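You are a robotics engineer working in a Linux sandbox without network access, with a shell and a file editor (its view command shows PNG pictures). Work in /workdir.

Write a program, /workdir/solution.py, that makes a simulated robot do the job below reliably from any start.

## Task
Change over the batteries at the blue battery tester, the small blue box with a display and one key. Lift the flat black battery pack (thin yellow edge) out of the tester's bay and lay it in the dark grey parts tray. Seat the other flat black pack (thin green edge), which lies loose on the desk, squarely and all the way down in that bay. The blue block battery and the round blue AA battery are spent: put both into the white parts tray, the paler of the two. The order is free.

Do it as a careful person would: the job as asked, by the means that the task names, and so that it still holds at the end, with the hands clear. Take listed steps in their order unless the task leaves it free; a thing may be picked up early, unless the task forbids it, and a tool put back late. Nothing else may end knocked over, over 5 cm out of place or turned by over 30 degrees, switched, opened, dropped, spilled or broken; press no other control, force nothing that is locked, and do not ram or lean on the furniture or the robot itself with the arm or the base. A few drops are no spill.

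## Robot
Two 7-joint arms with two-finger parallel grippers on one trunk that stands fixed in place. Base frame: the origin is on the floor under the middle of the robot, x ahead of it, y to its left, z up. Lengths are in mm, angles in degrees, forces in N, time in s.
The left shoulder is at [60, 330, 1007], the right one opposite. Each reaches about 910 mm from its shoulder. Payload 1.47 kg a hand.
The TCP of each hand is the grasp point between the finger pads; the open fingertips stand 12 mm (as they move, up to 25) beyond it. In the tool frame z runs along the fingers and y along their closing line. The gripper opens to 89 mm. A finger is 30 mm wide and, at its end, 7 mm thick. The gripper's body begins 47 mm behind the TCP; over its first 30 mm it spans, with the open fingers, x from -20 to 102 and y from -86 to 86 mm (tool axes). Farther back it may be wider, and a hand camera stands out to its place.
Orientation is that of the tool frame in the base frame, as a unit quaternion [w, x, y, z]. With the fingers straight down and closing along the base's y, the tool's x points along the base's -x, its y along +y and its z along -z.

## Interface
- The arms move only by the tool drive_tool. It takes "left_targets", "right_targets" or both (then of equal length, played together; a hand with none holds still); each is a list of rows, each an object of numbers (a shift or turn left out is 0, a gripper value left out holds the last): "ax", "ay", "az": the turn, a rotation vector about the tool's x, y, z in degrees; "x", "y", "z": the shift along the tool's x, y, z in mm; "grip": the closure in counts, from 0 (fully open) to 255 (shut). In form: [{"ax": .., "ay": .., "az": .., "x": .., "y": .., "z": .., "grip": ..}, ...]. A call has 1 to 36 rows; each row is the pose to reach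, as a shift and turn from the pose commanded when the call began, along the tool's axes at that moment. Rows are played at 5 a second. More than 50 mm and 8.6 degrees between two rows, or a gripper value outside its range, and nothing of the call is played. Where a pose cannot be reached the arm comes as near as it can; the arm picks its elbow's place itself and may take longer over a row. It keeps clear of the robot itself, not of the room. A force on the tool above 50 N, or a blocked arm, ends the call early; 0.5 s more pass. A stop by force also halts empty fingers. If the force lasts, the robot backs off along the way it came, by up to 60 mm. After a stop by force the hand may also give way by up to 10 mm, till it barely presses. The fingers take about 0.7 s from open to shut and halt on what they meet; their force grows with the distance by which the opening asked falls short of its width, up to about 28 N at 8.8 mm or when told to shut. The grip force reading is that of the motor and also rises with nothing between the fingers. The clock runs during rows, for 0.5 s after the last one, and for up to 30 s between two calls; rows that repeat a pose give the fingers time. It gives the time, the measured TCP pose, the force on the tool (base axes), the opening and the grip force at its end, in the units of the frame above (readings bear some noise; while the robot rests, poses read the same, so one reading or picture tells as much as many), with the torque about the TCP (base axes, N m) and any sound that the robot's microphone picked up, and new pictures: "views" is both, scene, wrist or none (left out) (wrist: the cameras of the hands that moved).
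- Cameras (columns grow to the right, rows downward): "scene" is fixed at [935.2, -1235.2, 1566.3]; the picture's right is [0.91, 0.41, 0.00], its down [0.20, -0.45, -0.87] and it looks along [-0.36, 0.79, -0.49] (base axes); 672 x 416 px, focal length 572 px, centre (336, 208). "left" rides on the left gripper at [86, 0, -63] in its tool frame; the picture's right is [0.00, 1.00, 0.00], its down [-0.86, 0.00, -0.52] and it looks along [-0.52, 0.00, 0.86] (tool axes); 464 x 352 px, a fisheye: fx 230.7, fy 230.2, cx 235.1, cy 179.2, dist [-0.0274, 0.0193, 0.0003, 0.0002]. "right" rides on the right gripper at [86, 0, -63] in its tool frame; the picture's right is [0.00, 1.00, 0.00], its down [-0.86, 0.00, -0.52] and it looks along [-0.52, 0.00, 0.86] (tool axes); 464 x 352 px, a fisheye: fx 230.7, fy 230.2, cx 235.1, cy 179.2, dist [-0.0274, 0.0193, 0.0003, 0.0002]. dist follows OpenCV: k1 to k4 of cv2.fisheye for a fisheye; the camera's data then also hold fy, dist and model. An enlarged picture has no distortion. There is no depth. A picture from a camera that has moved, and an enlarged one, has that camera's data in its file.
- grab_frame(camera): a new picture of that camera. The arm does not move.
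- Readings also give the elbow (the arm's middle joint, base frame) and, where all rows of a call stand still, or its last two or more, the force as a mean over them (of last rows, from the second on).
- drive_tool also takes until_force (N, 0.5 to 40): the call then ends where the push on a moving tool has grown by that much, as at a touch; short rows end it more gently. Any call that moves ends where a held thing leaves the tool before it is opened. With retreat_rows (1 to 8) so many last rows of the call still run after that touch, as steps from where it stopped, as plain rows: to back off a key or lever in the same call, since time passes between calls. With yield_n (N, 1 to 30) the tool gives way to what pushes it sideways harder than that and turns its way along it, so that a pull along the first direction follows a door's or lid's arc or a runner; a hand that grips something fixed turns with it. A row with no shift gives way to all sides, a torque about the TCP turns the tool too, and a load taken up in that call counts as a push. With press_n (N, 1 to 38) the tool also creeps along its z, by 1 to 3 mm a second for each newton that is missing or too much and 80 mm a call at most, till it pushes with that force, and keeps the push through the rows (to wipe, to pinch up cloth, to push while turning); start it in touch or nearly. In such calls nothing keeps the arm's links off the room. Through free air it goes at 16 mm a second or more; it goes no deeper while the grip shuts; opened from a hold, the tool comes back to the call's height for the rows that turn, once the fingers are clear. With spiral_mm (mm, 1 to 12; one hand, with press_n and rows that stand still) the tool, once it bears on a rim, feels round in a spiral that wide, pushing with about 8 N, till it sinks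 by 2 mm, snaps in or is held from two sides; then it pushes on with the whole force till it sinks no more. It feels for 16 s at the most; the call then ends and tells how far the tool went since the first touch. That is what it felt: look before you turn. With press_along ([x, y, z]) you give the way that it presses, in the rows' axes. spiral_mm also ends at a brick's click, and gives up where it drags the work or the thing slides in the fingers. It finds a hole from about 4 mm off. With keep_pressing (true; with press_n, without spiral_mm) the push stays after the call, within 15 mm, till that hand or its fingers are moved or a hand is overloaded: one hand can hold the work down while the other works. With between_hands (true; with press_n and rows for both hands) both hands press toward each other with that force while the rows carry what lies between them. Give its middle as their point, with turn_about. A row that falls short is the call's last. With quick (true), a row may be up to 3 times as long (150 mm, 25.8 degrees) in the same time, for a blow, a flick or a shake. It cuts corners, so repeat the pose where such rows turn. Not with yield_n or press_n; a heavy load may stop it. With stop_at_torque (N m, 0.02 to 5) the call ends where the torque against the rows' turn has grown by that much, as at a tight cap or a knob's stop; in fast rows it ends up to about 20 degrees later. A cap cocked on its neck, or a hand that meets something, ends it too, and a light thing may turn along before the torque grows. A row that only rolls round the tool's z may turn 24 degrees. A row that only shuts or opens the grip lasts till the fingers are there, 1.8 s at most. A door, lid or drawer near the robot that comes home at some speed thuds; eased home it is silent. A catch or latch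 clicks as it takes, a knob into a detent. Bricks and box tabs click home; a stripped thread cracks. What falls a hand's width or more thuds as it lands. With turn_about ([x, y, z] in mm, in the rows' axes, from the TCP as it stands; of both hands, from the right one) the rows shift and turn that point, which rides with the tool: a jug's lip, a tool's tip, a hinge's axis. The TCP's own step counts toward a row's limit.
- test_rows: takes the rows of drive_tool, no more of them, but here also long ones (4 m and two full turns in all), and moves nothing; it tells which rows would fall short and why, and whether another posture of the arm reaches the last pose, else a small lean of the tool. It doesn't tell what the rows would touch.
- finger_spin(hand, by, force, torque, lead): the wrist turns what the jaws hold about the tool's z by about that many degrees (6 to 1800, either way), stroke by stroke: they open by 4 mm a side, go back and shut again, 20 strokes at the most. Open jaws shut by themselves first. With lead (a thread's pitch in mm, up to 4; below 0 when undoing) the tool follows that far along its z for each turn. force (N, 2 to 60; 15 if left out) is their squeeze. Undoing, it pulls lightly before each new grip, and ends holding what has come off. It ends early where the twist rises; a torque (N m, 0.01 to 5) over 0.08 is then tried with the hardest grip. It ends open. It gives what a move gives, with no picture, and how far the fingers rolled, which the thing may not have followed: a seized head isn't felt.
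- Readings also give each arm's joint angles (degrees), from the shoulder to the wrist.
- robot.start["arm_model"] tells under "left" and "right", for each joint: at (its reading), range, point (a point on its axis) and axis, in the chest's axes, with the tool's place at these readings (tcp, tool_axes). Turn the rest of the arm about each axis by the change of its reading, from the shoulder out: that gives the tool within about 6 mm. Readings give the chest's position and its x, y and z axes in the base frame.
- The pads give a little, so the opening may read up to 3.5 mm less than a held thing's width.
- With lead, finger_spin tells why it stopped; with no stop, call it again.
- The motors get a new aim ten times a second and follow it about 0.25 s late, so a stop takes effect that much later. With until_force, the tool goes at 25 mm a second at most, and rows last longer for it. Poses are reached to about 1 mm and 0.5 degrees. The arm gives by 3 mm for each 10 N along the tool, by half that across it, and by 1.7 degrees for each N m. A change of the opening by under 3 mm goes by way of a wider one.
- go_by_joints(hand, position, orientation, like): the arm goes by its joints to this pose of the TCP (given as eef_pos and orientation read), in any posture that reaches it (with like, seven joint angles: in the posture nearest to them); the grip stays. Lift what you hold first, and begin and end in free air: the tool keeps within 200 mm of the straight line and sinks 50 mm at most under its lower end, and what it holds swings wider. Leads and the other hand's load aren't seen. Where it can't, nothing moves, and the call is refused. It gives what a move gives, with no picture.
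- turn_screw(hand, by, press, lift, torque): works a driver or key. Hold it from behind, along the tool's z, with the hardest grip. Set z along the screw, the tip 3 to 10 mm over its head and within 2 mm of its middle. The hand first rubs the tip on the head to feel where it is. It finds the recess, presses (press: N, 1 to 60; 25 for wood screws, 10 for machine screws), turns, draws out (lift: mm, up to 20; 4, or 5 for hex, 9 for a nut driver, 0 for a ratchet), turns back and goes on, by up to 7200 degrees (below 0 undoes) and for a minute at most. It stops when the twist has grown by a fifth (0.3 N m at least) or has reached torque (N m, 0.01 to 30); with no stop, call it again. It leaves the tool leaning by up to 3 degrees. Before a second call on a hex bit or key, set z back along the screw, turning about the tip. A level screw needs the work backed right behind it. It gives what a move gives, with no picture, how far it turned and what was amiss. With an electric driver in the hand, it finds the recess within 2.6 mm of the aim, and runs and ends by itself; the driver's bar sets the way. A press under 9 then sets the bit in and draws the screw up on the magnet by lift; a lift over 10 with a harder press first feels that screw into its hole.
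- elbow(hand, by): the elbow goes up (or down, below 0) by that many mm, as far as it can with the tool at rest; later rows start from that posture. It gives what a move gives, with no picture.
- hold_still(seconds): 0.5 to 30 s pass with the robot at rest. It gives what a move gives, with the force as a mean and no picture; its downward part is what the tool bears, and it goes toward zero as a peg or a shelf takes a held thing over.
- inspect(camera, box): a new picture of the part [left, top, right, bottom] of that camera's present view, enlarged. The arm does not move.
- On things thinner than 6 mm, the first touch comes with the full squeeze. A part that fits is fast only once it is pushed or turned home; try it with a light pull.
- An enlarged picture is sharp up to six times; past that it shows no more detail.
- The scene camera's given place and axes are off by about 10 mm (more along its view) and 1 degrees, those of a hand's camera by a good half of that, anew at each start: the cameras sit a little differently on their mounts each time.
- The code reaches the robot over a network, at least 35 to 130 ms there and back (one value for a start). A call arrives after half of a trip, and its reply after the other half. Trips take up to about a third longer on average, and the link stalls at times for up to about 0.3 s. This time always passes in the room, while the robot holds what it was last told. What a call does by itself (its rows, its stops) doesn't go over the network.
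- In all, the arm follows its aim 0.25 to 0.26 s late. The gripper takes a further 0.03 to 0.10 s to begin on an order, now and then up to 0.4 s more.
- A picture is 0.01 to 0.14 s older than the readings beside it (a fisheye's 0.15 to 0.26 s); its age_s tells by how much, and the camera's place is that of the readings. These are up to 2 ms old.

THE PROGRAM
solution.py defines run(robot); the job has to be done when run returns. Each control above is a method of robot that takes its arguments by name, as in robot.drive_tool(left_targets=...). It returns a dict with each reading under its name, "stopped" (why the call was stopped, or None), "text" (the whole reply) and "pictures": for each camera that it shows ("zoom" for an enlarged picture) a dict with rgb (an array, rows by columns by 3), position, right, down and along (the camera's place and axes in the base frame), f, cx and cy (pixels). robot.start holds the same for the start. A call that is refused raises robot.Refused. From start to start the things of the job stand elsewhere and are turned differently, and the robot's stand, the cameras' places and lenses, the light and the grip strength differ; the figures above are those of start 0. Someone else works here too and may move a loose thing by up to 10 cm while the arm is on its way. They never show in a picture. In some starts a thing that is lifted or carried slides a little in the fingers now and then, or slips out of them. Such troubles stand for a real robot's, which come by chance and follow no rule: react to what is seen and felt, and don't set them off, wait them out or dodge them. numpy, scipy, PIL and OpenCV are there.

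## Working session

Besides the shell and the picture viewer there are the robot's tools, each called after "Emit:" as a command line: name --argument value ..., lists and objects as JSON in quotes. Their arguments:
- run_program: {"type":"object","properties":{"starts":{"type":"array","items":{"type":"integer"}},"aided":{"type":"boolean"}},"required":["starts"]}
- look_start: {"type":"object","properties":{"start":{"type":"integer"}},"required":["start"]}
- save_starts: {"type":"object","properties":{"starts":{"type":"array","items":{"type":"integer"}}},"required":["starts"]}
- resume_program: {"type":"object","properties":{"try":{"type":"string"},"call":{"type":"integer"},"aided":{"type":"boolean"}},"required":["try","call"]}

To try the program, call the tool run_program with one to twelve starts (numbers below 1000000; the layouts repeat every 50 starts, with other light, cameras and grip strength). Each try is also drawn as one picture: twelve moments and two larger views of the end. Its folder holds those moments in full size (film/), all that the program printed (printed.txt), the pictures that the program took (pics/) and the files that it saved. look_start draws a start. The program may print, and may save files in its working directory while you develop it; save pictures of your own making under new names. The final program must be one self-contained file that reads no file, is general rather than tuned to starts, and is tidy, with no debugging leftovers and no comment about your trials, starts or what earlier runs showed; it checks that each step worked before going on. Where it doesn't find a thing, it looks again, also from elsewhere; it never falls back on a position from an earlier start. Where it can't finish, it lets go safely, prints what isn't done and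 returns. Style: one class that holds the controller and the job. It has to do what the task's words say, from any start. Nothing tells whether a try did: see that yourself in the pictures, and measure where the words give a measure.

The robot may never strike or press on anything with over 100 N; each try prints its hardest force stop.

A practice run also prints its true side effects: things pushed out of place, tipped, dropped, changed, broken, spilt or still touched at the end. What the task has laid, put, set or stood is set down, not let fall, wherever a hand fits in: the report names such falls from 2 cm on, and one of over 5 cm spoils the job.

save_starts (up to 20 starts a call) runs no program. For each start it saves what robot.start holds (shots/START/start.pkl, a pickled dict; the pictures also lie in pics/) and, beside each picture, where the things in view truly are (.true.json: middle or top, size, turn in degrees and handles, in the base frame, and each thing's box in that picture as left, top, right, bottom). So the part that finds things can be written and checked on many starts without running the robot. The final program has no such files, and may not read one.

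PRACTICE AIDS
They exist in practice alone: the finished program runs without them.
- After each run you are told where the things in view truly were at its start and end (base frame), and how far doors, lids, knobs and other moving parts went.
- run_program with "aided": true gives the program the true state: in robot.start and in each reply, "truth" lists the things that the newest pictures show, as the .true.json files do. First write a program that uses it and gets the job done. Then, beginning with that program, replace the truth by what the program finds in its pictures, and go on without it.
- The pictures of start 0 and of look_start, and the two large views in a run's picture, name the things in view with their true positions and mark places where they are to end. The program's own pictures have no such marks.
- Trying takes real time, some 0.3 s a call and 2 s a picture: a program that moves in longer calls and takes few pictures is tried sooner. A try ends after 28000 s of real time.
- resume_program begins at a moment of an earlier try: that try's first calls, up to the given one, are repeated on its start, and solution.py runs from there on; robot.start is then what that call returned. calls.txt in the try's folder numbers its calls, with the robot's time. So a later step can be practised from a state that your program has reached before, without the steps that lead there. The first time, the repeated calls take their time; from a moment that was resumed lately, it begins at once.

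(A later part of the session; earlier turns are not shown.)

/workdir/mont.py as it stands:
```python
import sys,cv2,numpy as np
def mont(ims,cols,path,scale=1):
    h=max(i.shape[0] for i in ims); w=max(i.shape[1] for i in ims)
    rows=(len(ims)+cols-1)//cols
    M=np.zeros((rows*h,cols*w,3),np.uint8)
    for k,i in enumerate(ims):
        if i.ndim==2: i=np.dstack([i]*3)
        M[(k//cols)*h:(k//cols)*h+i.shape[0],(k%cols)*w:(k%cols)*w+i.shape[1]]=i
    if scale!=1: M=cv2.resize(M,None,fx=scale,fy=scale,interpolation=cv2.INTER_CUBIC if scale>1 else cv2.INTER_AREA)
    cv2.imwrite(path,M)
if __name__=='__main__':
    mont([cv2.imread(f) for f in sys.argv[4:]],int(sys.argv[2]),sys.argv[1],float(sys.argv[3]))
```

```bash
cd /workdir; cat part_vision.py part_find.py
```

```text
    def project(self, view, points):
        seen = self.apply(np.linalg.inv(view["camera"]), points)
        return view["centre"] + view["f"] * seen[..., :2] / np.maximum(seen[..., 2:], 1.0)

    def unhidden(self, view):
        """Which pixels are covered neither by the gripper nor by what it holds."""
        clear = np.ones(view["rgb"].shape[:2], np.uint8)
        clear[max(0, int(view["centre"][1] + 0.6 * view["f"])):] = 0
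        half, tip = view["opening"] / 2, self.fingertip(view["opening"])
        solids = [(view["tool"], (-width, width), (side * (half - inward), side * (half + outward)), span)
                  for side in (1, -1)
                  for width, inward, outward, span in ((16.5, 1.5, 9, (-20, tip + 1.5)), (17, 1.5, 16, (-20, tip - 14)),
                                                       (21, 6, 36, (-40, tip - 38)))]
        if view["holding"]:
            name, in_hand, _ = view["holding"]
            length, width, height = SIZE[name]
            solids.append((view["tool"] @ in_hand, (-length / 2 - 3, length / 2 + 3),
                           (-width / 2 - 2, width / 2 + 2), (-height - 2, 2)))
        for frame, *spans in solids:
            corners = np.stack(np.meshgrid(*spans), -1).reshape(-1, 3)
            outline = np.clip(self.project(view, self.apply(frame, corners)), -20000, 20000)
            cv2.fillConvexPoly(clear, cv2.convexHull(outline.astype(np.int32)), 0)
        return clear

    def flatten(self, view, plane, half, pitch):
        """The picture as it lies on a plane (rows along its x, columns along its y), and where it is valid."""
        count = np.round(np.broadcast_to(half, 2) / pitch).astype(int)
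        x, y = np.meshgrid(*(np.arange(-n, n + 1) * pitch for n in count), indexing="ij")
        pixels = self.project(view, self.apply(plane, np.dstack([x, y, 0 * x]))).astype(np.float32)
        shrink = pitch * view["f"] / np.linalg.norm(plane[:3, 3] - view["camera"][:3, 3])
        rgb = cv2.GaussianBlur(view["rgb"].astype(np.float32), (0, 0), max(0.3, 0.4 * shrink))
        return (cv2.remap(rgb, pixels, None, cv2.INTER_LINEAR, borderMode=cv2.BORDER_REPLICATE),
                cv2.remap(self.unhidden(view), pixels, None, cv2.INTER_NEAREST))

    @staticmethod
    def on_plane(cells, shape, pitch):
        """The place on its plane of each (row, column) of a flattened picture."""
        cells = np.atleast_2d(cells)
        return np.column_stack([(cells - (np.array(shape[:2]) - 1) / 2) * pitch, np.zeros(len(cells))])

    @staticmethod
    def detail(rgb):
        """The fine pattern of a picture, free of its brightness and of soft shadows."""
        grey = np.sqrt(rgb.mean(axis=2) + 4)
        return cv2.GaussianBlur(grey, (0, 0), 0.8) - cv2.GaussianBlur(grey, (0, 0), 6)

    @staticmethod
    def landmarks(detail, valid, count):
        """Cells of a pattern that can be recognised again."""
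        inner = cv2.erode(valid, np.ones((2 * PATCH + 1,) * 2), borderValue=0)
        corners = cv2.goodFeaturesToTrack(detail, count, 0.002, PATCH, mask=inner, blockSize=7)
        return np.zeros((0, 2), int) if corners is None else corners[:, 0, ::-1].astype(int)

    @staticmethod
    def follow(detail, cells, other, valid, radius, least=0.75):
        """Where the patches round these cells lie in the other pattern, which may have a wider margin; else nan."""
        margin = (np.array(other.shape) - detail.shape) // 2
        inner = cv2.erode(valid, np.ones((2 * PATCH + 1,) * 2), borderValue=0)
        found = np.full((len(cells), 2), np.nan)
        for index, (row, column) in enumerate(cells):
            patch = detail[row - PATCH:row + PATCH + 1, column - PATCH:column + PATCH + 1]
            top, left = np.maximum((row, column) + margin - PATCH - radius, 0)
            bottom, right = (row, column) + margin + PATCH + radius + 1
            fit = cv2.matchTemplate(other[top:bottom, left:right], patch, cv2.TM_CCOEFF_NORMED)
            r, c = np.unravel_index(fit.argmax(), fit.shape)
            inside = 0 < r < fit.shape[0] - 1 and 0 < c < fit.shape[1] - 1
            if inside and fit[r, c] > least and inner[top + r + PATCH, left + c + PATCH]:
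                before, after = fit[(r - 1, r), (c, c - 1)], fit[(r + 1, r), (c, c + 1)]
                shift = 0.5 * (before - after) / np.minimum(before + after - 2 * fit[r, c], -1e-6)
                found[index] = (top + r + PATCH, left + c + PATCH) + shift
        return found

    # ---------------------------------------------------------------- calibration

    def calibrate(self, hand):
        """Measures how a hand's camera sits, the desk's height and the desk's colour in that camera."""
        for x, y in CALIBRATION_SPOTS:
            centre, views = np.array([x, y * SIDE[hand], self.desk]), []
            try:
                for aim, distance, yaw, lean in CALIBRATION_VIEWS:
                    self.reach_out(hand, self.viewpoint(centre + aim, distance, yaw - 18 * SIDE[hand], lean))
                    views.append(self.look(hand, centre, 110))
            except self.troubles as trouble:
                print(f"Calibrating the {hand} camera: {trouble}")
                continue
            fit = self.fit_mount(views, centre)
            if fit is not None:
                self.mount_error[hand], desk = fit
                self.desk += (desk - self.desk) / len(self.mount_error)
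                front = self.level(590, 100 * SIDE[hand], self.desk)
                view = self.look(self.go_over(front[:3, 3], 380, hands=[hand]), front[:3, 3], 240)
                rgb, valid = self.flatten(view, front, (80, 220), 2.0)
                self.desk_tint[hand] = np.median(self.tints(rgb)[valid > 0], axis=0)
                return
        raise RuntimeError(f"the {hand} camera finds no marks on the desk")

    def fit_mount(self, views, centre):
        """The camera's error on its mount and the desk's height, from marks seen in several views."""
        error, desk, pitch = np.zeros(6), centre[2], 0.5
        for radius in (40, 14):
            plane = self.level(centre[0], centre[1], desk)
            views = [dict(view, camera=view["given"] @ self.pose(error[:3], error[3:])) for view in views]
            flats = [self.flatten(view, plane, 130, pitch) for view in views]
            details = [self.detail(rgb) for rgb, _ in flats]
            cells = self.landmarks(details[0], flats[0][1], 400)
            rays = []
            for view, detail, (_, valid) in zip(views, details, flats):
                found = self.follow(details[0], cells, detail, valid, radius)
                seen = self.apply(np.linalg.inv(view["camera"]) @ plane, self.on_plane(found, detail.shape, pitch))
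                rays.append(seen / np.linalg.norm(seen, axis=1, keepdims=True))
            rays = np.array(rays)
            rays = rays[:, np.isfinite(rays[..., 0]).sum(axis=0) >= len(views) - 2]
            for limit in (3.0, 1.0, 0.5):
                if rays.shape[1] < 25:
                    return None
                error = least_squares(lambda e: np.r_[self.triangulate(views, rays, e)[1].ravel(), 0.01 * e],
                                      error, loss="cauchy", f_scale=limit / 3, max_nfev=30).x
                marks, misses = self.triangulate(views, rays, error)
                good = np.linalg.norm(misses, axis=2).max(axis=0) < limit
                rays, heights = rays[:, good], marks[good, 2]
            if len(heights) < 25:
                return None
            alike = np.abs(heights[:, None] - heights) < 1.0
            crowd = alike.sum(axis=1)
            floor = heights[crowd >= 0.3 * crowd.max()].min()
            desk = np.median(heights[(heights > floor - 1) & (heights < floor + 3)])
        return self.pose(error[:3], error[3:]), desk

    def triangulate(self, views, rays, error):
        """The marks nearest to their rays (views by marks by 3), and how far each ray misses, as seen from 200 mm."""
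        cameras = np.array([view["given"] for view in views]) @ self.pose(error[:3], error[3:])
        seen = np.isfinite(rays[..., :1, None])
        along = np.einsum("vij,vmj->vmi", cameras[:, :3, :3], np.nan_to_num(rays))
        across = (np.eye(3) - along[..., None] * along[..., None, :]) * seen
        origins = cameras[:, None, :3, 3]
        marks = np.linalg.solve(across.sum(axis=0), (across @ origins[..., None]).sum(axis=0))[..., 0]
        offsets = marks - origins
        return marks, 200 * (across @ offsets[..., None])[..., 0] / np.linalg.norm(offsets, axis=2, keepdims=True)

    # ---------------------------------------------------------------- finding things by their outline

    @staticmethod
    def tints(rgb):
        """Redness, blueness and lightness, as logarithms."""
        red, green, blue = np.moveaxis(np.log(rgb + 6), -1, 0)
        return np.stack([red - green, blue - red, (red + green + blue) / 3], -1)

    def colour_maps(self, view, plane, half, pitch):
        """Maps on a plane, from 0 to 1, of how blue, grey or black it is beside the pink desk; nan where hidden."""
        rgb, valid = self.flatten(view, plane, half, pitch)
        redness, blueness, lightness = np.moveaxis(self.tints(rgb) - self.desk_tint[view["hand"]], -1, 0)
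        bare = (valid > 0) & (np.abs(redness) < 0.06) & (np.abs(blueness) < 0.15)
        if bare.mean() > 0.1:
            redness, blueness = redness - np.median(redness[bare]), blueness - np.median(blueness[bare])
        not_yellow = np.clip((cv2.GaussianBlur(blueness + redness, (0, 0), 1 / pitch) + 0.055) / 0.035, 0, 1)
        not_blue = np.clip((0.9 - blueness) / 0.3, 0, 1)
        blue = np.clip((blueness - 0.3) / 0.4, 0, 1)
        grey = np.clip((-0.02 - redness) / 0.11, 0, 1) * not_blue * not_yellow
        ground = np.percentile(lightness, 75)
        if pitch >= 1:      # a wide map holds both sunlit and shaded parts
            ground = (cv2.medianBlur(np.clip(128 + 40 * lightness, 0, 255).astype(np.uint8), 101) - 128.0) / 40
        black = np.maximum(ground - lightness - 0.2, 0) / 0.4 * np.clip((0.02 - redness) / 0.06, 0, 1) * not_blue
        _, blobs, boxes, _ = cv2.connectedComponentsWithStats((blue > 0.3).astype(np.uint8))
        small = boxes[:, 2:4].max(axis=1) * pitch < 85
        small[0] = True
        maps = {"blue": blue, "small blue": blue * small[blobs], "grey": grey, "black": black, "lightness": lightness}
        return {key: np.where(valid > 0, values, np.nan).astype(np.float32) for key, values in maps.items()}

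    @staticmethod
    def sample(values, points, places, pitch):
        """The values at points (of a thing) with the thing at each of the places (x, y, yaw); 0 is the map's middle."""
        cos, sin = np.cos(np.radians(places[:, 2:])), np.sin(np.radians(places[:, 2:]))
        rows = (places[:, :1] + cos * points[..., 0] - sin * points[..., 1]) / pitch + (values.shape[0] - 1) / 2
        columns = (places[:, 1:2] + sin * points[..., 0] + cos * points[..., 1]) / pitch + (values.shape[1] - 1) / 2
        return cv2.remap(values, columns.astype(np.float32), rows.astype(np.float32), cv2.INTER_LINEAR,
                         borderValue=float("nan"))

    def likeness(self, maps, pitch, outline, places, eye, gaps):
        """How well an outline fits at each place, up to 1. The eye is where the camera stands."""
        colour, length, width, shift, wall, marks = outline
        turn = np.radians(places[:, 2])
        offset = eye[:2] - places[:, :2]
        to_eye = np.column_stack([offset[:, 0] * np.cos(turn) + offset[:, 1] * np.sin(turn),
                                  offset[:, 1] * np.cos(turn) - offset[:, 0] * np.sin(turn)])[:, None]
        spread = np.linspace(-0.38, 0.38, 2 * len(gaps) + 2)[:, None]
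        contrasts, shares = [], []
        for normal in np.array([(1, 0), (-1, 0), (0, 1), (0, -1)]):
            edge = (shift, 0) + (normal / 2 + spread * normal[::-1]) * (length, width)
            facing = ((to_eye - edge) @ normal > 0)[..., None]
            edge = edge + facing * (to_eye - edge) * wall / (wall + eye[2])
            steps = np.hstack([self.sample(maps[colour], edge - gap * normal, places, pitch)
                               - self.sample(maps[colour], edge + gap * normal, places, pitch) for gap in gaps])
            shares.append(np.isfinite(steps).mean(axis=1))
            contrasts.append(np.nan_to_num(steps).clip(-1, 1).mean(axis=1))
        contrasts, shares = np.array(contrasts), np.array(shares)
        seen = shares.sum(axis=0)
        score = contrasts.sum(axis=0) / np.maximum(seen, 2.0)
        weakest = np.where(shares > 0.3, contrasts / np.maximum(shares, 0.3), 1).min(axis=0)
        score = 0.75 * score + 0.25 * np.minimum(weakest, score)
        for mark_colour, wanted, weight, points in marks:
            found = self.sample(maps[mark_colour], np.array(points, float), places, pitch).clip(0, 1)
            score -= weight * np.nan_to_num(np.abs(found - wanted), nan=0.3).mean(axis=1)
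        return score

    def may_stand_on_edge(self, name):
        return name == "block battery" and name in self.dropped

    def outlines(self, view, name, centre, reach):
        """The places within reach of the centre where the thing's outline fits, as (score, pose), the best first."""
        fits = self.fit_outline(view, name, OUTLINE[name], centre, reach)
        if self.may_stand_on_edge(name):
            fits += self.fit_outline(view, name, BLOCK_ON_EDGE, centre, reach)
        fits.sort(key=lambda fit: -fit[0])
        return [fit for rank, fit in enumerate(fits)
                if all(self.apart(fit[1], better) > OUTLINE[name][2] for _, better in fits[:rank])]

    def fit_outline(self, view, name, outline, centre, reach):
        """The wider the search, the better a fit has to be; in the widest the trays are told apart by their shade."""
        colour, length, width, _, wall, _ = outline
        height = SIZE[name][2]
        top = self.desk + height
        plane = self.level(centre[0], centre[1], self.desk + (max(height, wall) if wall else height / 2))
        pitch, stride = (1.0 if reach > 60 else 0.5), min(width / 5, 5.0)
        maps = self.colour_maps(view, plane, reach + length / 2 + 25, pitch)
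        eye = view["camera"][:3, 3] - plane[:3, 3]
        cover = cv2.blur(np.nan_to_num(maps[colour], nan=0.3), (int(width / pitch),) * 2)
        cells = np.argwhere(cover > 0.35)
        spots = self.on_plane(cells[(cells % round(stride / pitch) == 0).all(axis=1)], cover.shape, pitch)[:, :2]
        spots = spots[np.abs(spots).max(axis=1) <= reach]
        if not len(spots):
            return []
        period = 360 if name in ("tester", "AA battery") else 180
        places = [np.column_stack([spots, np.full(len(spots), yaw)]) for yaw in range(0, period, 10)]
        scores = np.concatenate([self.likeness(maps, pitch, outline, some, eye, (stride,)) for some in places])
        places = np.vstack(places)
        around = np.stack(np.meshgrid(*[np.arange(-2, 3.0)] * 3), -1).reshape(-1, 3) * (stride / 2, stride / 2, 4)
        fits = []
        for _ in range(10):
            if scores.max() < 0.25:
                break
            place = places[scores.argmax()]
            turned = np.abs(self.wrap((places[:, 2] - place[2]) * 360 / period)) * period / 360
            scores[(np.linalg.norm(places[:, :2] - place[:2], axis=1) < 0.6 * width) & (turned < 35)] = 0
            for scale in (1, 0.5, 0.5, 0.25, 0.12, 0.06):
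                tried = place + around * scale
                fit = self.likeness(maps, pitch, outline, tried, eye, (0.8, 2.0, 4.0))
                place = tried[fit > fit.max() - 0.002].mean(axis=0)
            score = self.likeness(maps, pitch, outline, place[None], eye, (2.5, 4.0))[0]
            if score > (0.5 if reach > 30 else 0.35) and (reach < 200 or self.shade_fits(maps, pitch, name, place)):
                fits.append((score, self.level(centre[0] + place[0], centre[1] + place[1], top, place[2])))
        return fits

    def shade_fits(self, maps, pitch, name, place):
        """Whether the thing there is as light, beside its surroundings, as the named one is."""
        if name not in SHADE:
            return True
        half = np.array(SIZE[name][:2]) / 2
        grid = np.stack(np.meshgrid(*[np.linspace(-1, 1, 9)] * 2), -1).reshape(-1, 2)
        border = grid[np.abs(grid).max(axis=1) == 1]
        inside, outside = (self.sample(maps["lightness"], points, place[None], pitch)[0]
                           for points in (grid * (half - 8), border * (half + 14)))
        if np.isnan(inside).all() or np.isnan(outside).all():
            return False
        darkest, lightest = SHADE[name]
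        return darkest < np.nanpercentile(inside, 70) - np.nanmedian(outside) < lightest

    # ---------------------------------------------------------------- finding things by their print

    def learn(self, name, view, pose, size, pitch, blanks=()):
        """Keeps the print on a flat face, but for blanks (middle, size), to know it again."""
        half = np.array(size[:2]) / 2 + 3
        rgb, valid = self.flatten(view, pose, half, pitch)
        points = self.on_plane(np.argwhere(valid >= 0), valid.shape, pitch).reshape(*valid.shape, 3)
        valid = valid * (self.outside(np.eye(4), size, points) < -0.8)
        for middle, blank in blanks:
            valid = valid * (self.outside(self.pose(middle), blank, points) > 0)
        detail = self.detail(rgb)
        self.prints[name] = {"half": half, "pitch": pitch, "detail": detail,
                             "cells": self.landmarks(detail, valid, 90), "keys": self.keys(detail, valid, pitch)}

    def keys(self, detail, valid, pitch):
        """Places and descriptions of a pattern's features that are known again at any turn."""
        grey = np.clip(128 + 45 * detail, 0, 255).astype(np.uint8)
        points, descriptions = cv2.SIFT_create(4000, contrastThreshold=0.02).detectAndCompute(grey, valid)
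        cells = np.array([point.pt[::-1] for point in points]).reshape(-1, 2)
        return self.on_plane(cells, detail.shape, pitch)[:, :2], descriptions

    def recognise(self, view, name, centre, reach):
        """The poses of all faces with this print within reach of the centre."""
        known = self.prints[name]
        plane, pitch = self.level(*centre), max(known["pitch"], 0.25)
        rgb, valid = self.flatten(view, plane, reach + known["half"].max(), pitch)
        places, descriptions = self.keys(self.detail(rgb), valid, pitch)
        if len(places) < 10:
            return []
        pairs = cv2.BFMatcher().knnMatch(descriptions, known["keys"][1], k=2)
        pairs = np.array([(best.trainIdx, best.queryIdx) for best, next_best in pairs
                          if best.distance < 0.8 * next_best.distance]).reshape(-1, 2)
        poses = []
        for _ in range(3):
            if len(pairs) < 6:
                break
            fit, used = cv2.estimateAffinePartial2D(known["keys"][0][pairs[:, 0]], places[pairs[:, 1]],
                                                    ransacReprojThreshold=1.5, maxIters=5000)
            if fit is None or used.sum() < 6:
                break
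            pairs = pairs[used[:, 0] == 0]
            scale, eye = np.hypot(*fit[:, 0]), view["camera"][:3, 3]
            if 0.75 < scale < 1.3:
                middle = eye + (self.apply(plane, (*fit[:, 2], 0)) - eye) / scale
                poses.append(self.track(view, name, self.level(*middle, self.yaw_of(fit))))
        return [pose for pose in poses if pose is not None]

    def track(self, view, name, pose):
        """The exact pose of a printed face that lies within 5 mm of this pose, or None. The panel stays level."""
        known = self.prints[name]
        pitch, free = known["pitch"], [0, 1, 2, 5] if name == "panel" else list(range(6))
        marks = self.on_plane(known["cells"], known["detail"].shape, pitch)

        def moved(change):
            full = np.zeros(6)
            full[free] = change
            return pose @ self.pose(full[:3], full[3:])

        def residuals(change, points, pixels):
            size = np.linalg.norm(pose[:3, 3] - view["camera"][:3, 3]) / view["f"]
            off = self.project(view, self.apply(moved(change), points)) - pixels
            return np.r_[size * off.ravel(), 0.005 * change]

        for radius in (5.0, 2.0, 1.0):
            rgb, valid = self.flatten(view, pose, known["half"] + 6, pitch)
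            found = self.follow(known["detail"], known["cells"], self.detail(rgb), valid, int(radius / pitch), 0.65)
            good = np.isfinite(found[:, 0])
            if good.sum() < 10:
                return None
            pixels = self.project(view, self.apply(pose, self.on_plane(found[good], valid.shape, pitch)))
            fit = least_squares(residuals, np.zeros(len(free)), args=(marks[good], pixels), loss="cauchy",
                                f_scale=radius / 6)
            pose = moved(fit.x)
        misses = np.linalg.norm(fit.fun[:-len(free)].reshape(-1, 2), axis=1)
        return pose if (misses < 0.25).sum() >= max(10, 0.5 * len(misses)) else None

    def is_pack(self, view, name, pose):
        """Whether the pack there is the named one: by its stripe's warmth or, where that is hidden, by elimination."""
        stripe, label = (np.median(self.tints(self.flatten(view, pose @ self.pose((x, 0, 0)), (0.5, 20), 0.5)[0]),
                                   axis=(0, 1)) for x in (STRIPE_X, 0))
        warmth = (stripe - label) @ (2, -1, 0)
        if abs(warmth) < 0.35:
            return not self.taken(name, pose)
        return (warmth > 0) == (name == "yellow pack")

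    def read_print(self, view, name, expected, reach):
        """The exact pose of the tester or a pack, if the view shows its print within reach of where it is expected."""
        pose = self.track(view, PRINT[name], expected)
        poses = [pose] if pose is not None else self.recognise(view, PRINT[name], expected[:3, 3], reach)
        return next((pose for pose in poses if name == "tester" or self.is_pack(view, name, pose)), None)
```

```bash
cd /workdir; echo ------; cat ed.py; echo ------; cat dev_tight.py; echo ------; cat dev_log.py; echo -----; cat t13.py; echo -----; cat t19.py; cat lg.sh; ls runs | tail -30
```

```text
------
def sub(f,*pairs):
    s=open(f).read()
    for a,b in zip(pairs[::2],pairs[1::2]):
        assert s.count(a)==1,(f,s.count(a),a)
        s=s.replace(a,b)
    open(f,'w').write(s)
def method(f,name,new):
    import re
    s=open(f).read()
    m=re.search(r'(    @staticmethod\n)?    def '+name+r'\(.*?(?=\n    def |\n    @static|\n    # ---|\n\ndef |\Z)',s,re.S)
    assert m,name
    s=s[:m.start()]+(new.strip('\n')+'\n' if new else '')+s[m.end()+(0 if new else 1):]
    open(f,'w').write(s)
------

def extra(j,say):
    done=set(); tf,ca,sl,sf=j.transfer,j.carry,j.slide,j.set_fingers
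    def transfer(name):
        if name not in done and name!='yellow pack':
            done.add(name); say('STAGED SLIDE',name); return j.slide(name)
        return tf(name)
    def carry(hand,place):
        name=j.holding[hand][0]
        if name=='yellow pack' and name not in done:
            done.add(name); p=j.things[name]; t=j.level(p[0,3]-19,p[1,3]-74,p[2,3],-8)
            ca(hand,t); say('STAGED DROP'); j.set_fingers(hand,60); raise RuntimeError('staged drop')
        return ca(hand,place)
    def slide(name):
        a=j.things[name][:3,3].copy(); sl(name); h=min(SIDE,key=lambda h:j.tool(h)[2,3])
        say('SLID',name,a,'->',j.things[name][:3,3],'lean',round(180-j.tilt_of(j.tool(h))),'F',j.readings[h+'_wrist_force'],j.readings['text'][:200].replace('\n',' | '))
    def set_fingers(h,o):
        sf(h,o); say('fingers',round(o,1),j.opening(h),'force',j.readings[h+'_grasp_force'])
    j.transfer,j.carry,j.slide,j.set_fingers=transfer,carry,slide,set_fingers
------


# ---- dev only
import pickle, time, traceback
def run(robot):
    T={}; L=open('log.txt','w'); V=[]
    TN={'tester':'battery tester','grey tray':'grey parts tray','white tray':'white parts tray','green pack':'green-edged battery pack','yellow pack':'yellow-edged battery pack','block battery':'block battery','AA battery':'aa battery'}
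    np.set_printoptions(suppress=True,precision=1,linewidth=200)
    st={'n':0,'clock':0,'d':0}
    def say(*a): print(f"{st['n']:3d} {st['clock']:6.1f}"+'  '*st['d'],*a,file=L,flush=True)
    class P:
        start=robot.start; Refused=robot.Refused
        def __getattr__(s,n):
            def f(**k):
                st['n']+=1
                if st['n']>750: raise KeyError('dev cap')
                try: o=getattr(robot,n)(**k)
                except robot.Refused as e: say('REFUSED',n,e); raise
                for t in o.get('truth') or []: T[t['name']]=t
                st['clock']=o.get('clock',st['clock'])
                if o.get('stopped') and 'as much as was asked' not in o['stopped']: say('STOP',o['stopped'])
                if n!='inspect':
                    for key in o:
                        if 'sound' in key: say('SOUND',o[key])
                return o
            return f
    j=BatteryChange(P())
    def ps(p): return 'None' if p is None else f'{p[:3,3]} yaw {j.yaw_of(p):.1f} tilt {j.tilt_of(p):.1f}'
    def tr(name):
        t=T.get(TN[name])
        return '' if not t else f"true {t.get('centre',t.get('top'))} yaw {t.get('yaw')} tilt {t.get('tilt')} z {t.get('foot_top_z')}"
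    def wrapm(n,fmt,pre=False):
        f=getattr(j,n)
        def g(*a,**k):
            t=time.process_time()
            if pre: say(n,*[x for x in a if isinstance(x,str)]); st['d']+=1
            try: r=f(*a,**k)
            except Exception as e:
                if pre: say('->',n,'raised',repr(e))
                raise
            finally:
                if pre: st['d']-=1
            if fmt: say(n,fmt(r,*a,**k),f'[{time.process_time()-t:.1f}s]' if time.process_time()-t>1.5 else '')
            return r
        setattr(j,n,g)
    def gs(p):
        if not p: return 'None'
        g,pl=p; return f"{g['hand']} turn {j.yaw_of(g['tool']):.0f} lean {180-j.tilt_of(g['tool']):.0f} -> {ps(pl)}"
    for n in ('bring_home','transfer','recover','seat','take_stock','find'): wrapm(n,None,True)
    wrapm('fit_mount',lambda r,*a:'None' if r is None else f'{r[0][:3,3]} {j.turn_of(r[0])} desk {r[1]:.2f}')
    wrapm('locate',lambda r,v,name,reach,exactly=True:f"#{len(V)-1} {v['hand'][0]} {name} {reach} "+(f"{ps(j.things[name])} {tr(name)}" if r else 'NO'))
    wrapm('plan',lambda r,*a:gs(r)); wrapm('detour',lambda r,*a:gs(r),True); wrapm('is_home',lambda r,n:f'{n} {r}')
    wrapm('lower',lambda r,h,d,**k:f"{d:.1f} touched {r} F {j.readings[h+'_wrist_force']} z {j.tool(h)[2,3]:.1f}"+(f' held {ps(j.held(h))}' if j.holding[h] else ''))
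    wrapm('pick',lambda r,n,g:f"{n} w {j.opening(g['hand'])} top {j.things[n][2,3]:.1f} depth {j.finger_depth(g['hand'],j.things[n],g['span']):.1f} F {j.readings[g['hand']+'_wrist_force']} q {np.array(j.readings[g['hand']+'_joint angles'])}",True)
    wrapm('carry',lambda r,h,p:f"w {j.opening(h)} q {np.array(j.readings[h+'_joint angles'])}")
    def rel(r,h):
        d=np.linalg.inv(r[1])@r[0]; return f"rel {np.round(d[:3,3],2).tolist()} {np.round(j.turn_of(d),2).tolist()} {tr('green pack')}"
    wrapm('see_held_pack',rel)
    tv=j.travel
    def travel(h,poses,opening=None):
        try: tv(h,poses,opening)
        except RuntimeError as e:
            if 'short' in str(e):
                d=np.linalg.inv(poses[-1])@j.tool(h); say('SHORT',len(poses),d[:3,3],j.turn_of(d),'at',ps(poses[-1]),'q',np.array(j.readings[h+'_joint angles']),'model',np.array(j.posture(h,poses[-1])),'span',round(np.linalg.norm(j.wrist(h,poses[-1]))),j.readings['text'][:400].replace('\n',' | '))
            raise
    j.travel=travel
    lk=j.look
    def look(*a):
        v=lk(*a); V.append(dict(v,truth=dict(T),things=dict(j.things))); return v
    j.look=look
    if 'extra' in globals(): extra(j,say)
    try: j.run()
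    except Exception: traceback.print_exc(file=L); traceback.print_exc()
    say('end',len(V),'pictures')
    pickle.dump({'views':V,'prints':j.prints,'mount':j.mount_error,'tint':j.desk_tint,'desk':j.desk},open('views.pkl','wb'))
-----
from off import *
from show2 import truth
from multiprocessing import Pool
def one(seed):
    rng=np.random.default_rng(seed); n=seed%50
    j=BatteryChange(Fake(n)); T=truth(n)
    for name in SIZE: j.things[name]=true_pose(j,T,name)
    bx,by=j.things['tester'][0,3]+12,j.things['tester'][1,3]
    clutter=[(j.level(bx+34,by+332,788),(121,147,38)),(j.level(bx,by+151,760,-134),(114,10,10)),(j.level(bx-17,by-220,756),(42,64,6)),(j.level(bx-34,by-324,767,-82),(138,14,17))]
    def free(name):
        pose=j.things[name]
        pts=[np.array([x,y,750+SIZE[name][2]]) for x in np.arange(bx-280,bx-90,20) for y in np.arange(-400,400,20)]
        pts=[p for p in pts if all(j.outside(q,SIZE[o],p)>48 for o,q in j.things.items() if o!=name) and np.abs(p[:2]-(pose[:2,3]+(600,0))/2).max()<170]
        return sorted(pts,key=lambda s:np.linalg.norm(s-pose[:3,3]))
    j.free_spots=free
    mv=['block battery','AA battery','green pack','white tray','grey tray'][(seed//50)%5]
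    for _ in range(200):
        a,d=rng.uniform(0,2*np.pi),rng.uniform(50,100); p=j.things[mv].copy(); p[:2,3]+=d*np.cos(a),d*np.sin(a)
        c=j.corners(p,SIZE[mv]); c=np.vstack([c,(c[:,None]+c[None]).reshape(-1,3)/2])
        if c[:,0].min()>bx-325 and all(j.outside(q,s,c).min()>12 for q,s in clutter+[(q,SIZE[o]) for o,q in j.things.items() if o!=mv]): j.things[mv]=p; break
    out=[]; t=time.time()
    for name in GOAL:
        for k in range(4):
            start=j.things[name]; G=j.grasps(name); U=j.usable(name,start,G) or j.usable(name,start,G,-8)
            p=j.plan(name,start,U,j.places(name)); d=p is None
            if d:
                p=j.detour(name,U)
                if p is None: out.append(f'{n} moved {mv} {j.things[mv][:2,3]} yaw {j.yaw_of(j.things[mv]):.0f}: {name} FAIL usable {len(U)} bay {bx,by}'); break
            j.things[name]=p[1]
            if not d: break
    return out,time.time()-t
if __name__=='__main__':
    R=Pool(os.cpu_count()).map(one,range(int(sys.argv[1])))
    for o,t in R:
        for x in o: print(x)
    print(len(R),'max time',max(t for _,t in R))
-----
from off import *
from show2 import truth
from multiprocessing import Pool
from collections import Counter
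def setup(seed):
    rng=np.random.default_rng(seed); n=seed%50
    j=BatteryChange(Fake(n)); T=truth(n)
    for name in SIZE: j.things[name]=true_pose(j,T,name)
    bx,by=j.things['tester'][0,3]+12,j.things['tester'][1,3]
    def free(name):
        pose=j.things[name]
        pts=[np.array([x,y,750+SIZE[name][2]]) for x in np.arange(bx-280,bx-90,20) for y in np.arange(-400,400,20)]
        pts=[p for p in pts if all(j.outside(q,SIZE[o],p)>48 for o,q in j.things.items() if o!=name) and np.abs(p[:2]-(pose[:2,3]+(600,0))/2).max()<170]
        return sorted(pts,key=lambda s:np.linalg.norm(s-pose[:3,3]))
    j.free_spots=free
    mv=list(GOAL)[(seed//50)%4]
    for name in GOAL:
        if name==mv: break
        j.things[name]=j.places(name)[0] if name!='AA battery' else j.places(name)[10]
    a=j.things[mv]; b=j.things[GOAL[mv]]
    for _ in range(500):
        s=rng.uniform(0,1)**1.0
        xy=a[:2,3]*(1-s)+b[:2,3]*s+rng.normal(0,10,2); yaw=j.yaw_of(a)+rng.normal(0,25)+s*rng.uniform(-90,90)
        p=j.level(*xy,750+SIZE[mv][2],yaw)
        g=np.stack(np.meshgrid(np.linspace(-.5,.5,9),np.linspace(-.5,.5,9),0),-1).reshape(-1,3)*SIZE[mv]; c=j.apply(p,g)
        gaps=[]
        for o,q in j.things.items():
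            if o==mv: continue
            d=j.outside(q,SIZE[o],c)
            gaps.append(-d.max()-2 if 'tray' in o and d.max()<0 else d.min())
        if 0<min(gaps)<7: j.things[mv]=p; j.dropped.add(mv); return j,mv,n
    return None
def one(seed):
    S=setup(seed)
    if not S: return None
    j,name,n=S; start=j.things[name]
    if GOAL[name]!='tester' and j.outside(j.things[GOAL[name]],SIZE[GOAL[name]],start[:3,3])<0: return name,'home',seed
    steps=[]
    for k in range(5):
        start=j.things[name]; G=j.grasps(name); U=j.usable(name,start,G)
        d=j.plan(name,start,U,j.places(name)); p=d or j.detour(name,U)
        if p: return name,' '.join(steps+['ok']),seed
        w=j.way_out(name)
        if not w: return name,' '.join(steps+['STUCK']),seed
        steps.append('slide'); j.things[name]=w[1]@start
    return name,'LOOP',seed
if __name__=='__main__':
    R=[r for r in Pool(os.cpu_count()).map(one,range(int(sys.argv[1]))) if r]
    for k,v in sorted(Counter(r[:2] for r in R).items()): print(k,v,[r[2] for r in R if r[:2]==k][:8] if k[1] not in ('ok','home') else '')
# sh lg.sh RUN FROM TO : condensed log
awk -v a=$2 -v b=$3 '$1>=a && $1<=b' runs/$1*/log.txt | grep -v -E "find |plan None|locate.*(tray|tester) 15 \[" | sed -e 's/ q \[.*//' -e 's/; the commanded.*//' -e 's/  */ /g' | cut -c1-170
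028_start518
029_start509
029_start516
029_start517
030_start141
030_start207
030_start224
031_start224
031_start238
031_start246
032_start524
032_start526
032_start530
032_start538
032_start541
032_start545
032_start546
032_start548
032_start616
032_start617
033_start624
033_start626
033_start630
033_start638
033_start641
033_start645
033_start646
033_start648
033_start666
033_start667
```

```bash
cd /workdir; ls runs/033_start646; cat runs/033_start646/printed.txt | head -40; wc -l runs/033_start646/calls.txt; cut -c1-150 runs/033_start646/calls.txt | sed -n 75,135p
```

```text
calls.txt
film
film.png
pics
printed.txt
solution.py
AA battery: the AA battery is not seen where it was
AA battery: the fingers met something beside it
AA battery: the fingers met something beside it
AA battery: the fingers met something beside it
AA battery: the fingers met something beside it
AA battery: the fingers met something beside it
yellow pack: stopped in row 4 (right hand): the held thing left the tool; the commanded pose is now the measured one
AA battery: the fingers met something beside it
AA battery: the fingers met something beside it
AA battery: the fingers met something beside it
AA battery: the fingers met something beside it
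Done: all four batteries are seen in their places.
522 runs/033_start646/calls.txt
75 94.1 s drive_tool
76 95.4 s hold_still
77 95.4 s inspect
78 96.4 s drive_tool
79 100.5 s drive_tool
80 101.5 s drive_tool
81 103.2 s drive_tool
82 105.4 s drive_tool
83 107.5 s drive_tool
84 108.8 s hold_still
85 108.8 s inspect
86 112.4 s drive_tool
87 114.1 s drive_tool
88 115.5 s drive_tool
89 116.4 s drive_tool
90 117.8 s drive_tool
91 119.3 s go_by_joints
92 120.5 s hold_still
93 120.5 s inspect
94 120.7 s inspect
95 121.6 s go_by_joints
96 122.8 s hold_still
97 122.9 s inspect
98 123.0 s inspect
99 123.9 s go_by_joints
100 125.1 s hold_still
101 125.2 s inspect
102 125.3 s inspect
103 127.5 s go_by_joints
104 128.7 s hold_still
105 128.8 s inspect
106 128.9 s inspect
107 132.3 s go_by_joints
108 133.4 s drive_tool
109 134.7 s hold_still
110 134.7 s inspect
111 135.9 s drive_tool
112 138.2 s go_by_joints
113 139.4 s hold_still
114 139.5 s inspect
115 139.6 s inspect
116 141.0 s go_by_joints
117 142.3 s hold_still
118 142.3 s inspect
119 144.0 s go_by_joints
120 145.3 s hold_still
121 145.3 s inspect
122 148.1 s go_by_joints
123 149.3 s hold_still
124 149.3 s inspect
125 151.8 s go_by_joints
126 152.9 s drive_tool
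127 154.2 s hold_still
128 154.2 s inspect
129 155.2 s drive_tool
130 157.3 s drive_tool
131 159.1 s drive_tool
132 160.4 s drive_tool
133 162.4 s go_by_joints
134 163.7 s hold_still
135 163.7 s inspect
```

```bash
cd /workdir; grep -h -E "SLID|STAGED" runs/031*/log.txt runs/030*/log.txt | cut -c1-200; cat pk.py; cat off.py; ls runs/033_start646/pics | wc -l
```

```text
 73   92.6   STAGED SLIDE block battery
 80  108.3   SLID block battery [718.1 199.7 767.6] -> [718.1 219.7 767.6] lean 0 F [0.0, -2.4, 5.6] clock: 108.3 | left_eef_pos: [719.3, 217.2, 774.4] | left_orientation: [0.002, 1.0, 0.003, 0.002] |
121  155.6   STAGED SLIDE AA battery
128  170.3   SLID AA battery [720.2 -12.5 764.4] -> [702.8  -2.5 764.4] lean 15 F [1.2, -0.3, 3.9] clock: 170.3 | left_eef_pos: [703.1, -1.2, 791.6] | left_orientation: [0.057, 0.885, -0.446, 0.121] |
182  242.1     STAGED DROP
201  269.4     SLID yellow pack [ 804.6 -175.7  757.3] -> [ 794.6 -193.1  757.3] lean 19 F [1.2, 1.8, 5.2] clock: 269.4 | left_eef_pos: [400.1, 530.3, 1029.9] | left_orientation: [0.001, 0.965, 0.261,
242  317.4   STAGED SLIDE green pack
249  334.5   SLID green pack [ 611.6 -113.3  757.5] -> [601.6 -96.  757.5] lean 0 F [0.3, -1.5, 5.8] clock: 334.5 | left_eef_pos: [400.2, 530.2, 1029.6] | left_orientation: [0.0, 0.966, 0.26, -0.001] 
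 73   92.5   STAGED SLIDE block battery
 80  108.6   SLID block battery [718.5 250.4 767.8] -> [718.5 270.4 767.8] lean 0 F [-0.6, -0.3, 6.0] clock: 108.6 | left_eef_pos: [719.1, 268.6, 791.7] | left_orientation: [0.001, 1.0, 0.0, 0.001] | 
138  167.0   STAGED SLIDE AA battery
145  182.8   SLID AA battery [728.6 125.2 764.6] -> [711.3 135.2 764.6] lean 9 F [-0.3, -0.4, -0.9] clock: 182.8 | left_eef_pos: [708.1, 133.0, 783.6] | left_orientation: [-0.034, 0.912, 0.403, 0.071]
223  292.9     SLID yellow pack [ 812.2 -125.3  757.5] -> [ 777.6 -145.3  757.5] lean 21 F [1.1, 0.1, 5.0] clock: 292.9 | left_eef_pos: [400.2, 530.2, 1030.4] | left_orientation: [-0.001, 0.965, 0.26,
264  340.1   STAGED SLIDE green pack
273  361.3   SLID green pack [724.4  35.9 757.5] -> [689.7  55.9 757.5] lean 15 F [0.6, -0.3, 5.6] clock: 361.3 | left_eef_pos: [695.3, 57.3, 784.6] | left_orientation: [-0.019, 0.973, 0.189, 0.13] | 
 73   95.2   STAGED SLIDE block battery
 80  111.2   SLID block battery [717.9 249.8 767.5] -> [717.9 269.8 767.5] lean 0 F [-0.9, -0.8, 5.2] clock: 111.2 | left_eef_pos: [718.2, 267.0, 791.9] | left_orientation: [0.002, 1.0, 0.0, 0.003] | 
123  158.1   STAGED SLIDE AA battery
130  175.9   SLID AA battery [748.8 139.8 764.3] -> [708.8 139.8 764.3] lean 9 F [2.4, 0.2, 5.0] clock: 175.9 | left_eef_pos: [711.7, 143.4, 776.2] | left_orientation: [-0.051, -0.682, 0.727, -0.056] 
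186  248.9     STAGED DROP
206  278.1     SLID yellow pack [ 812.8 -122.6  757. ] -> [ 778.1 -142.6  757. ] lean 21 F [1.2, 0.7, 5.0] clock: 278.1 | left_eef_pos: [400.6, 529.7, 1030.4] | left_orientation: [0.0, 0.966, 0.257, -
247  323.8   STAGED SLIDE green pack
254  339.0   SLID green pack [ 664.1 -239.6  757.4] -> [ 664.1 -219.6  757.4] lean 0 F [0.3, -1.2, 5.3] clock: 339.0 | left_eef_pos: [400.3, 529.5, 1030.6] | left_orientation: [0.001, 0.966, 0.257, -0
 72   90.0   STAGED SHIFT white tray 24
150  195.6   STAGED SHIFT white tray 94
213  287.3   STAGED SHIFT grey tray 67
332  448.8   STAGED SHIFT tester 40
 72   91.6   STAGED SHIFT white tray 84
138  189.7   STAGED SHIFT white tray 15
201  286.4   STAGED SHIFT grey tray 36
266  387.0   STAGED SHIFT tester 37
 73   94.0   STAGED SHIFT white tray 72
132  176.2   STAGED SHIFT white tray 50
183  236.9   STAGED SHIFT grey tray 50
254  305.6   STAGED SHIFT tester 17
import sys,glob
from PIL import Image, ImageDraw
import numpy as np
run=glob.glob(f'runs/{sys.argv[1]}*')[0]
calls=[l.split() for l in open(run+'/calls.txt')]; ins=[c for c in calls if c[3]=='inspect']; P=sorted(glob.glob(run+'/pics/*_zoom.png'),key=lambda f:int(f.split('/')[-1].split('_')[0]))
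ks=[int(a) for a in sys.argv[3:]]; S=int(sys.argv[2]); C=1560//S
if len(ks)==2: ks=list(range(ks[0],ks[1]))
o=Image.new('RGB',(S*min(C,len(ks)),S*((len(ks)+C-1)//C)))
for i,k in enumerate(ks):
    f=np.array(Image.open(P[k]).convert('RGB').resize((S,S)),float); m=Image.fromarray(np.clip(255*(f/np.percentile(f,99.5))**.7,0,255).astype(np.uint8))
    ImageDraw.Draw(m).text((3,3),f'{k} {ins[k][1]}s',fill='yellow'); o.paste(m,(S*(i%C),S*(i//C)))
o.save('v/a.png'); print(len(P),len(ins))
import pickle,glob,time,sys,os
import numpy as np,cv2
from mont import mont
np.set_printoptions(suppress=True,linewidth=200,precision=2)
src=''.join(open(f).read() for f in ['part_base.py','part_vision.py','part_find.py','part_job.py'] if os.path.exists(f))
exec(compile(src,'core','exec'))
class Fake:
    Refused=KeyError
    def __init__(s,n=1): s.start=pickle.load(open(f'shots/{n%50}/start.pkl','rb'))
def datasets():
    for f in sorted(glob.glob('runs/00[89]_*/data.pkl')):
        yield int(f.split('start')[1].split('/')[0]),pickle.load(open(f,'rb'))
TN={'tester':'battery tester bay','grey tray':'grey parts tray','white tray':'white parts tray','green pack':'green-edged battery pack','yellow pack':'yellow-edged battery pack','block battery':'block battery','AA battery':'aa battery'}
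def true_pose(j,T,name):
    t=T[TN[name]]; c=np.array(t.get('centre',t.get('top')),float); yaw=t['yaw']
    if name=='tester': return j.level(c[0]-12,c[1],768,yaw+90)
    if 'pack' in name: return j.level(c[0],c[1],c[2]+3.5,yaw+90)
    if 'block' in name: return j.level(c[0],c[1],767.5,yaw+90)
    return j.level(c[0],c[1],750+SIZE[name][2],yaw)
def calibrated():
    C=pickle.load(open('cal.pkl','rb'))
    for n,D in datasets():
        j=BatteryChange(Fake(n))
        for h in ('right','left'): j.mount_error[h]=C[n,h][0]
        j.desk=C[n,'right'][1]; j.desks={h:C[n,h][1] for h in SIDE}
        for v in D['survey']+D['close']+D['cal']['left']+D['cal']['right']: v['camera']=v['given']@j.mount_error[v['hand']]
        for h in SIDE:
            f,ok=j.flatten(D['cal'][h][2],j.level(600,140*SIDE[h],750),(70,110),2); j.desk_tint[h]=np.median(j.tints(f)[ok>0],axis=0)
        yield n,j,D

def err(j,P,Q,name):
    d=np.linalg.inv(Q)@P; y=j.yaw_of(d)
    if name not in('tester','AA battery'): y=(y+90)%180-90
    return np.r_[d[:2,3],y]
def load(run):
    D=pickle.load(open(glob.glob(f'runs/{run}*/views.pkl')[0],'rb')); j=BatteryChange(Fake(1))
    j.prints,j.mount_error,j.desk_tint,j.desk=D['prints'],D['mount'],D['tint'],D['desk']
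    return j,D['views']
def shown(j,v,mask=True):
    f=v['rgb'].astype(float); im=np.clip(255*(f/np.percentile(f,99.5))**.7,0,255).astype(np.uint8)[...,::-1].copy()
    if mask: cv2.drawContours(im,cv2.findContours(j.unhidden(v),cv2.RETR_LIST,cv2.CHAIN_APPROX_NONE)[0],-1,(0,255,0),1)
    return im
348
```

```bash
cd /workdir; mkdir -p v; python3 pk.py 033_start646 380 34 46; df -h . | tail -1; du -sh runs
```

```text
171 171
/dev/vda        252G  4.4G   77G   6% /
2.9G	runs
```

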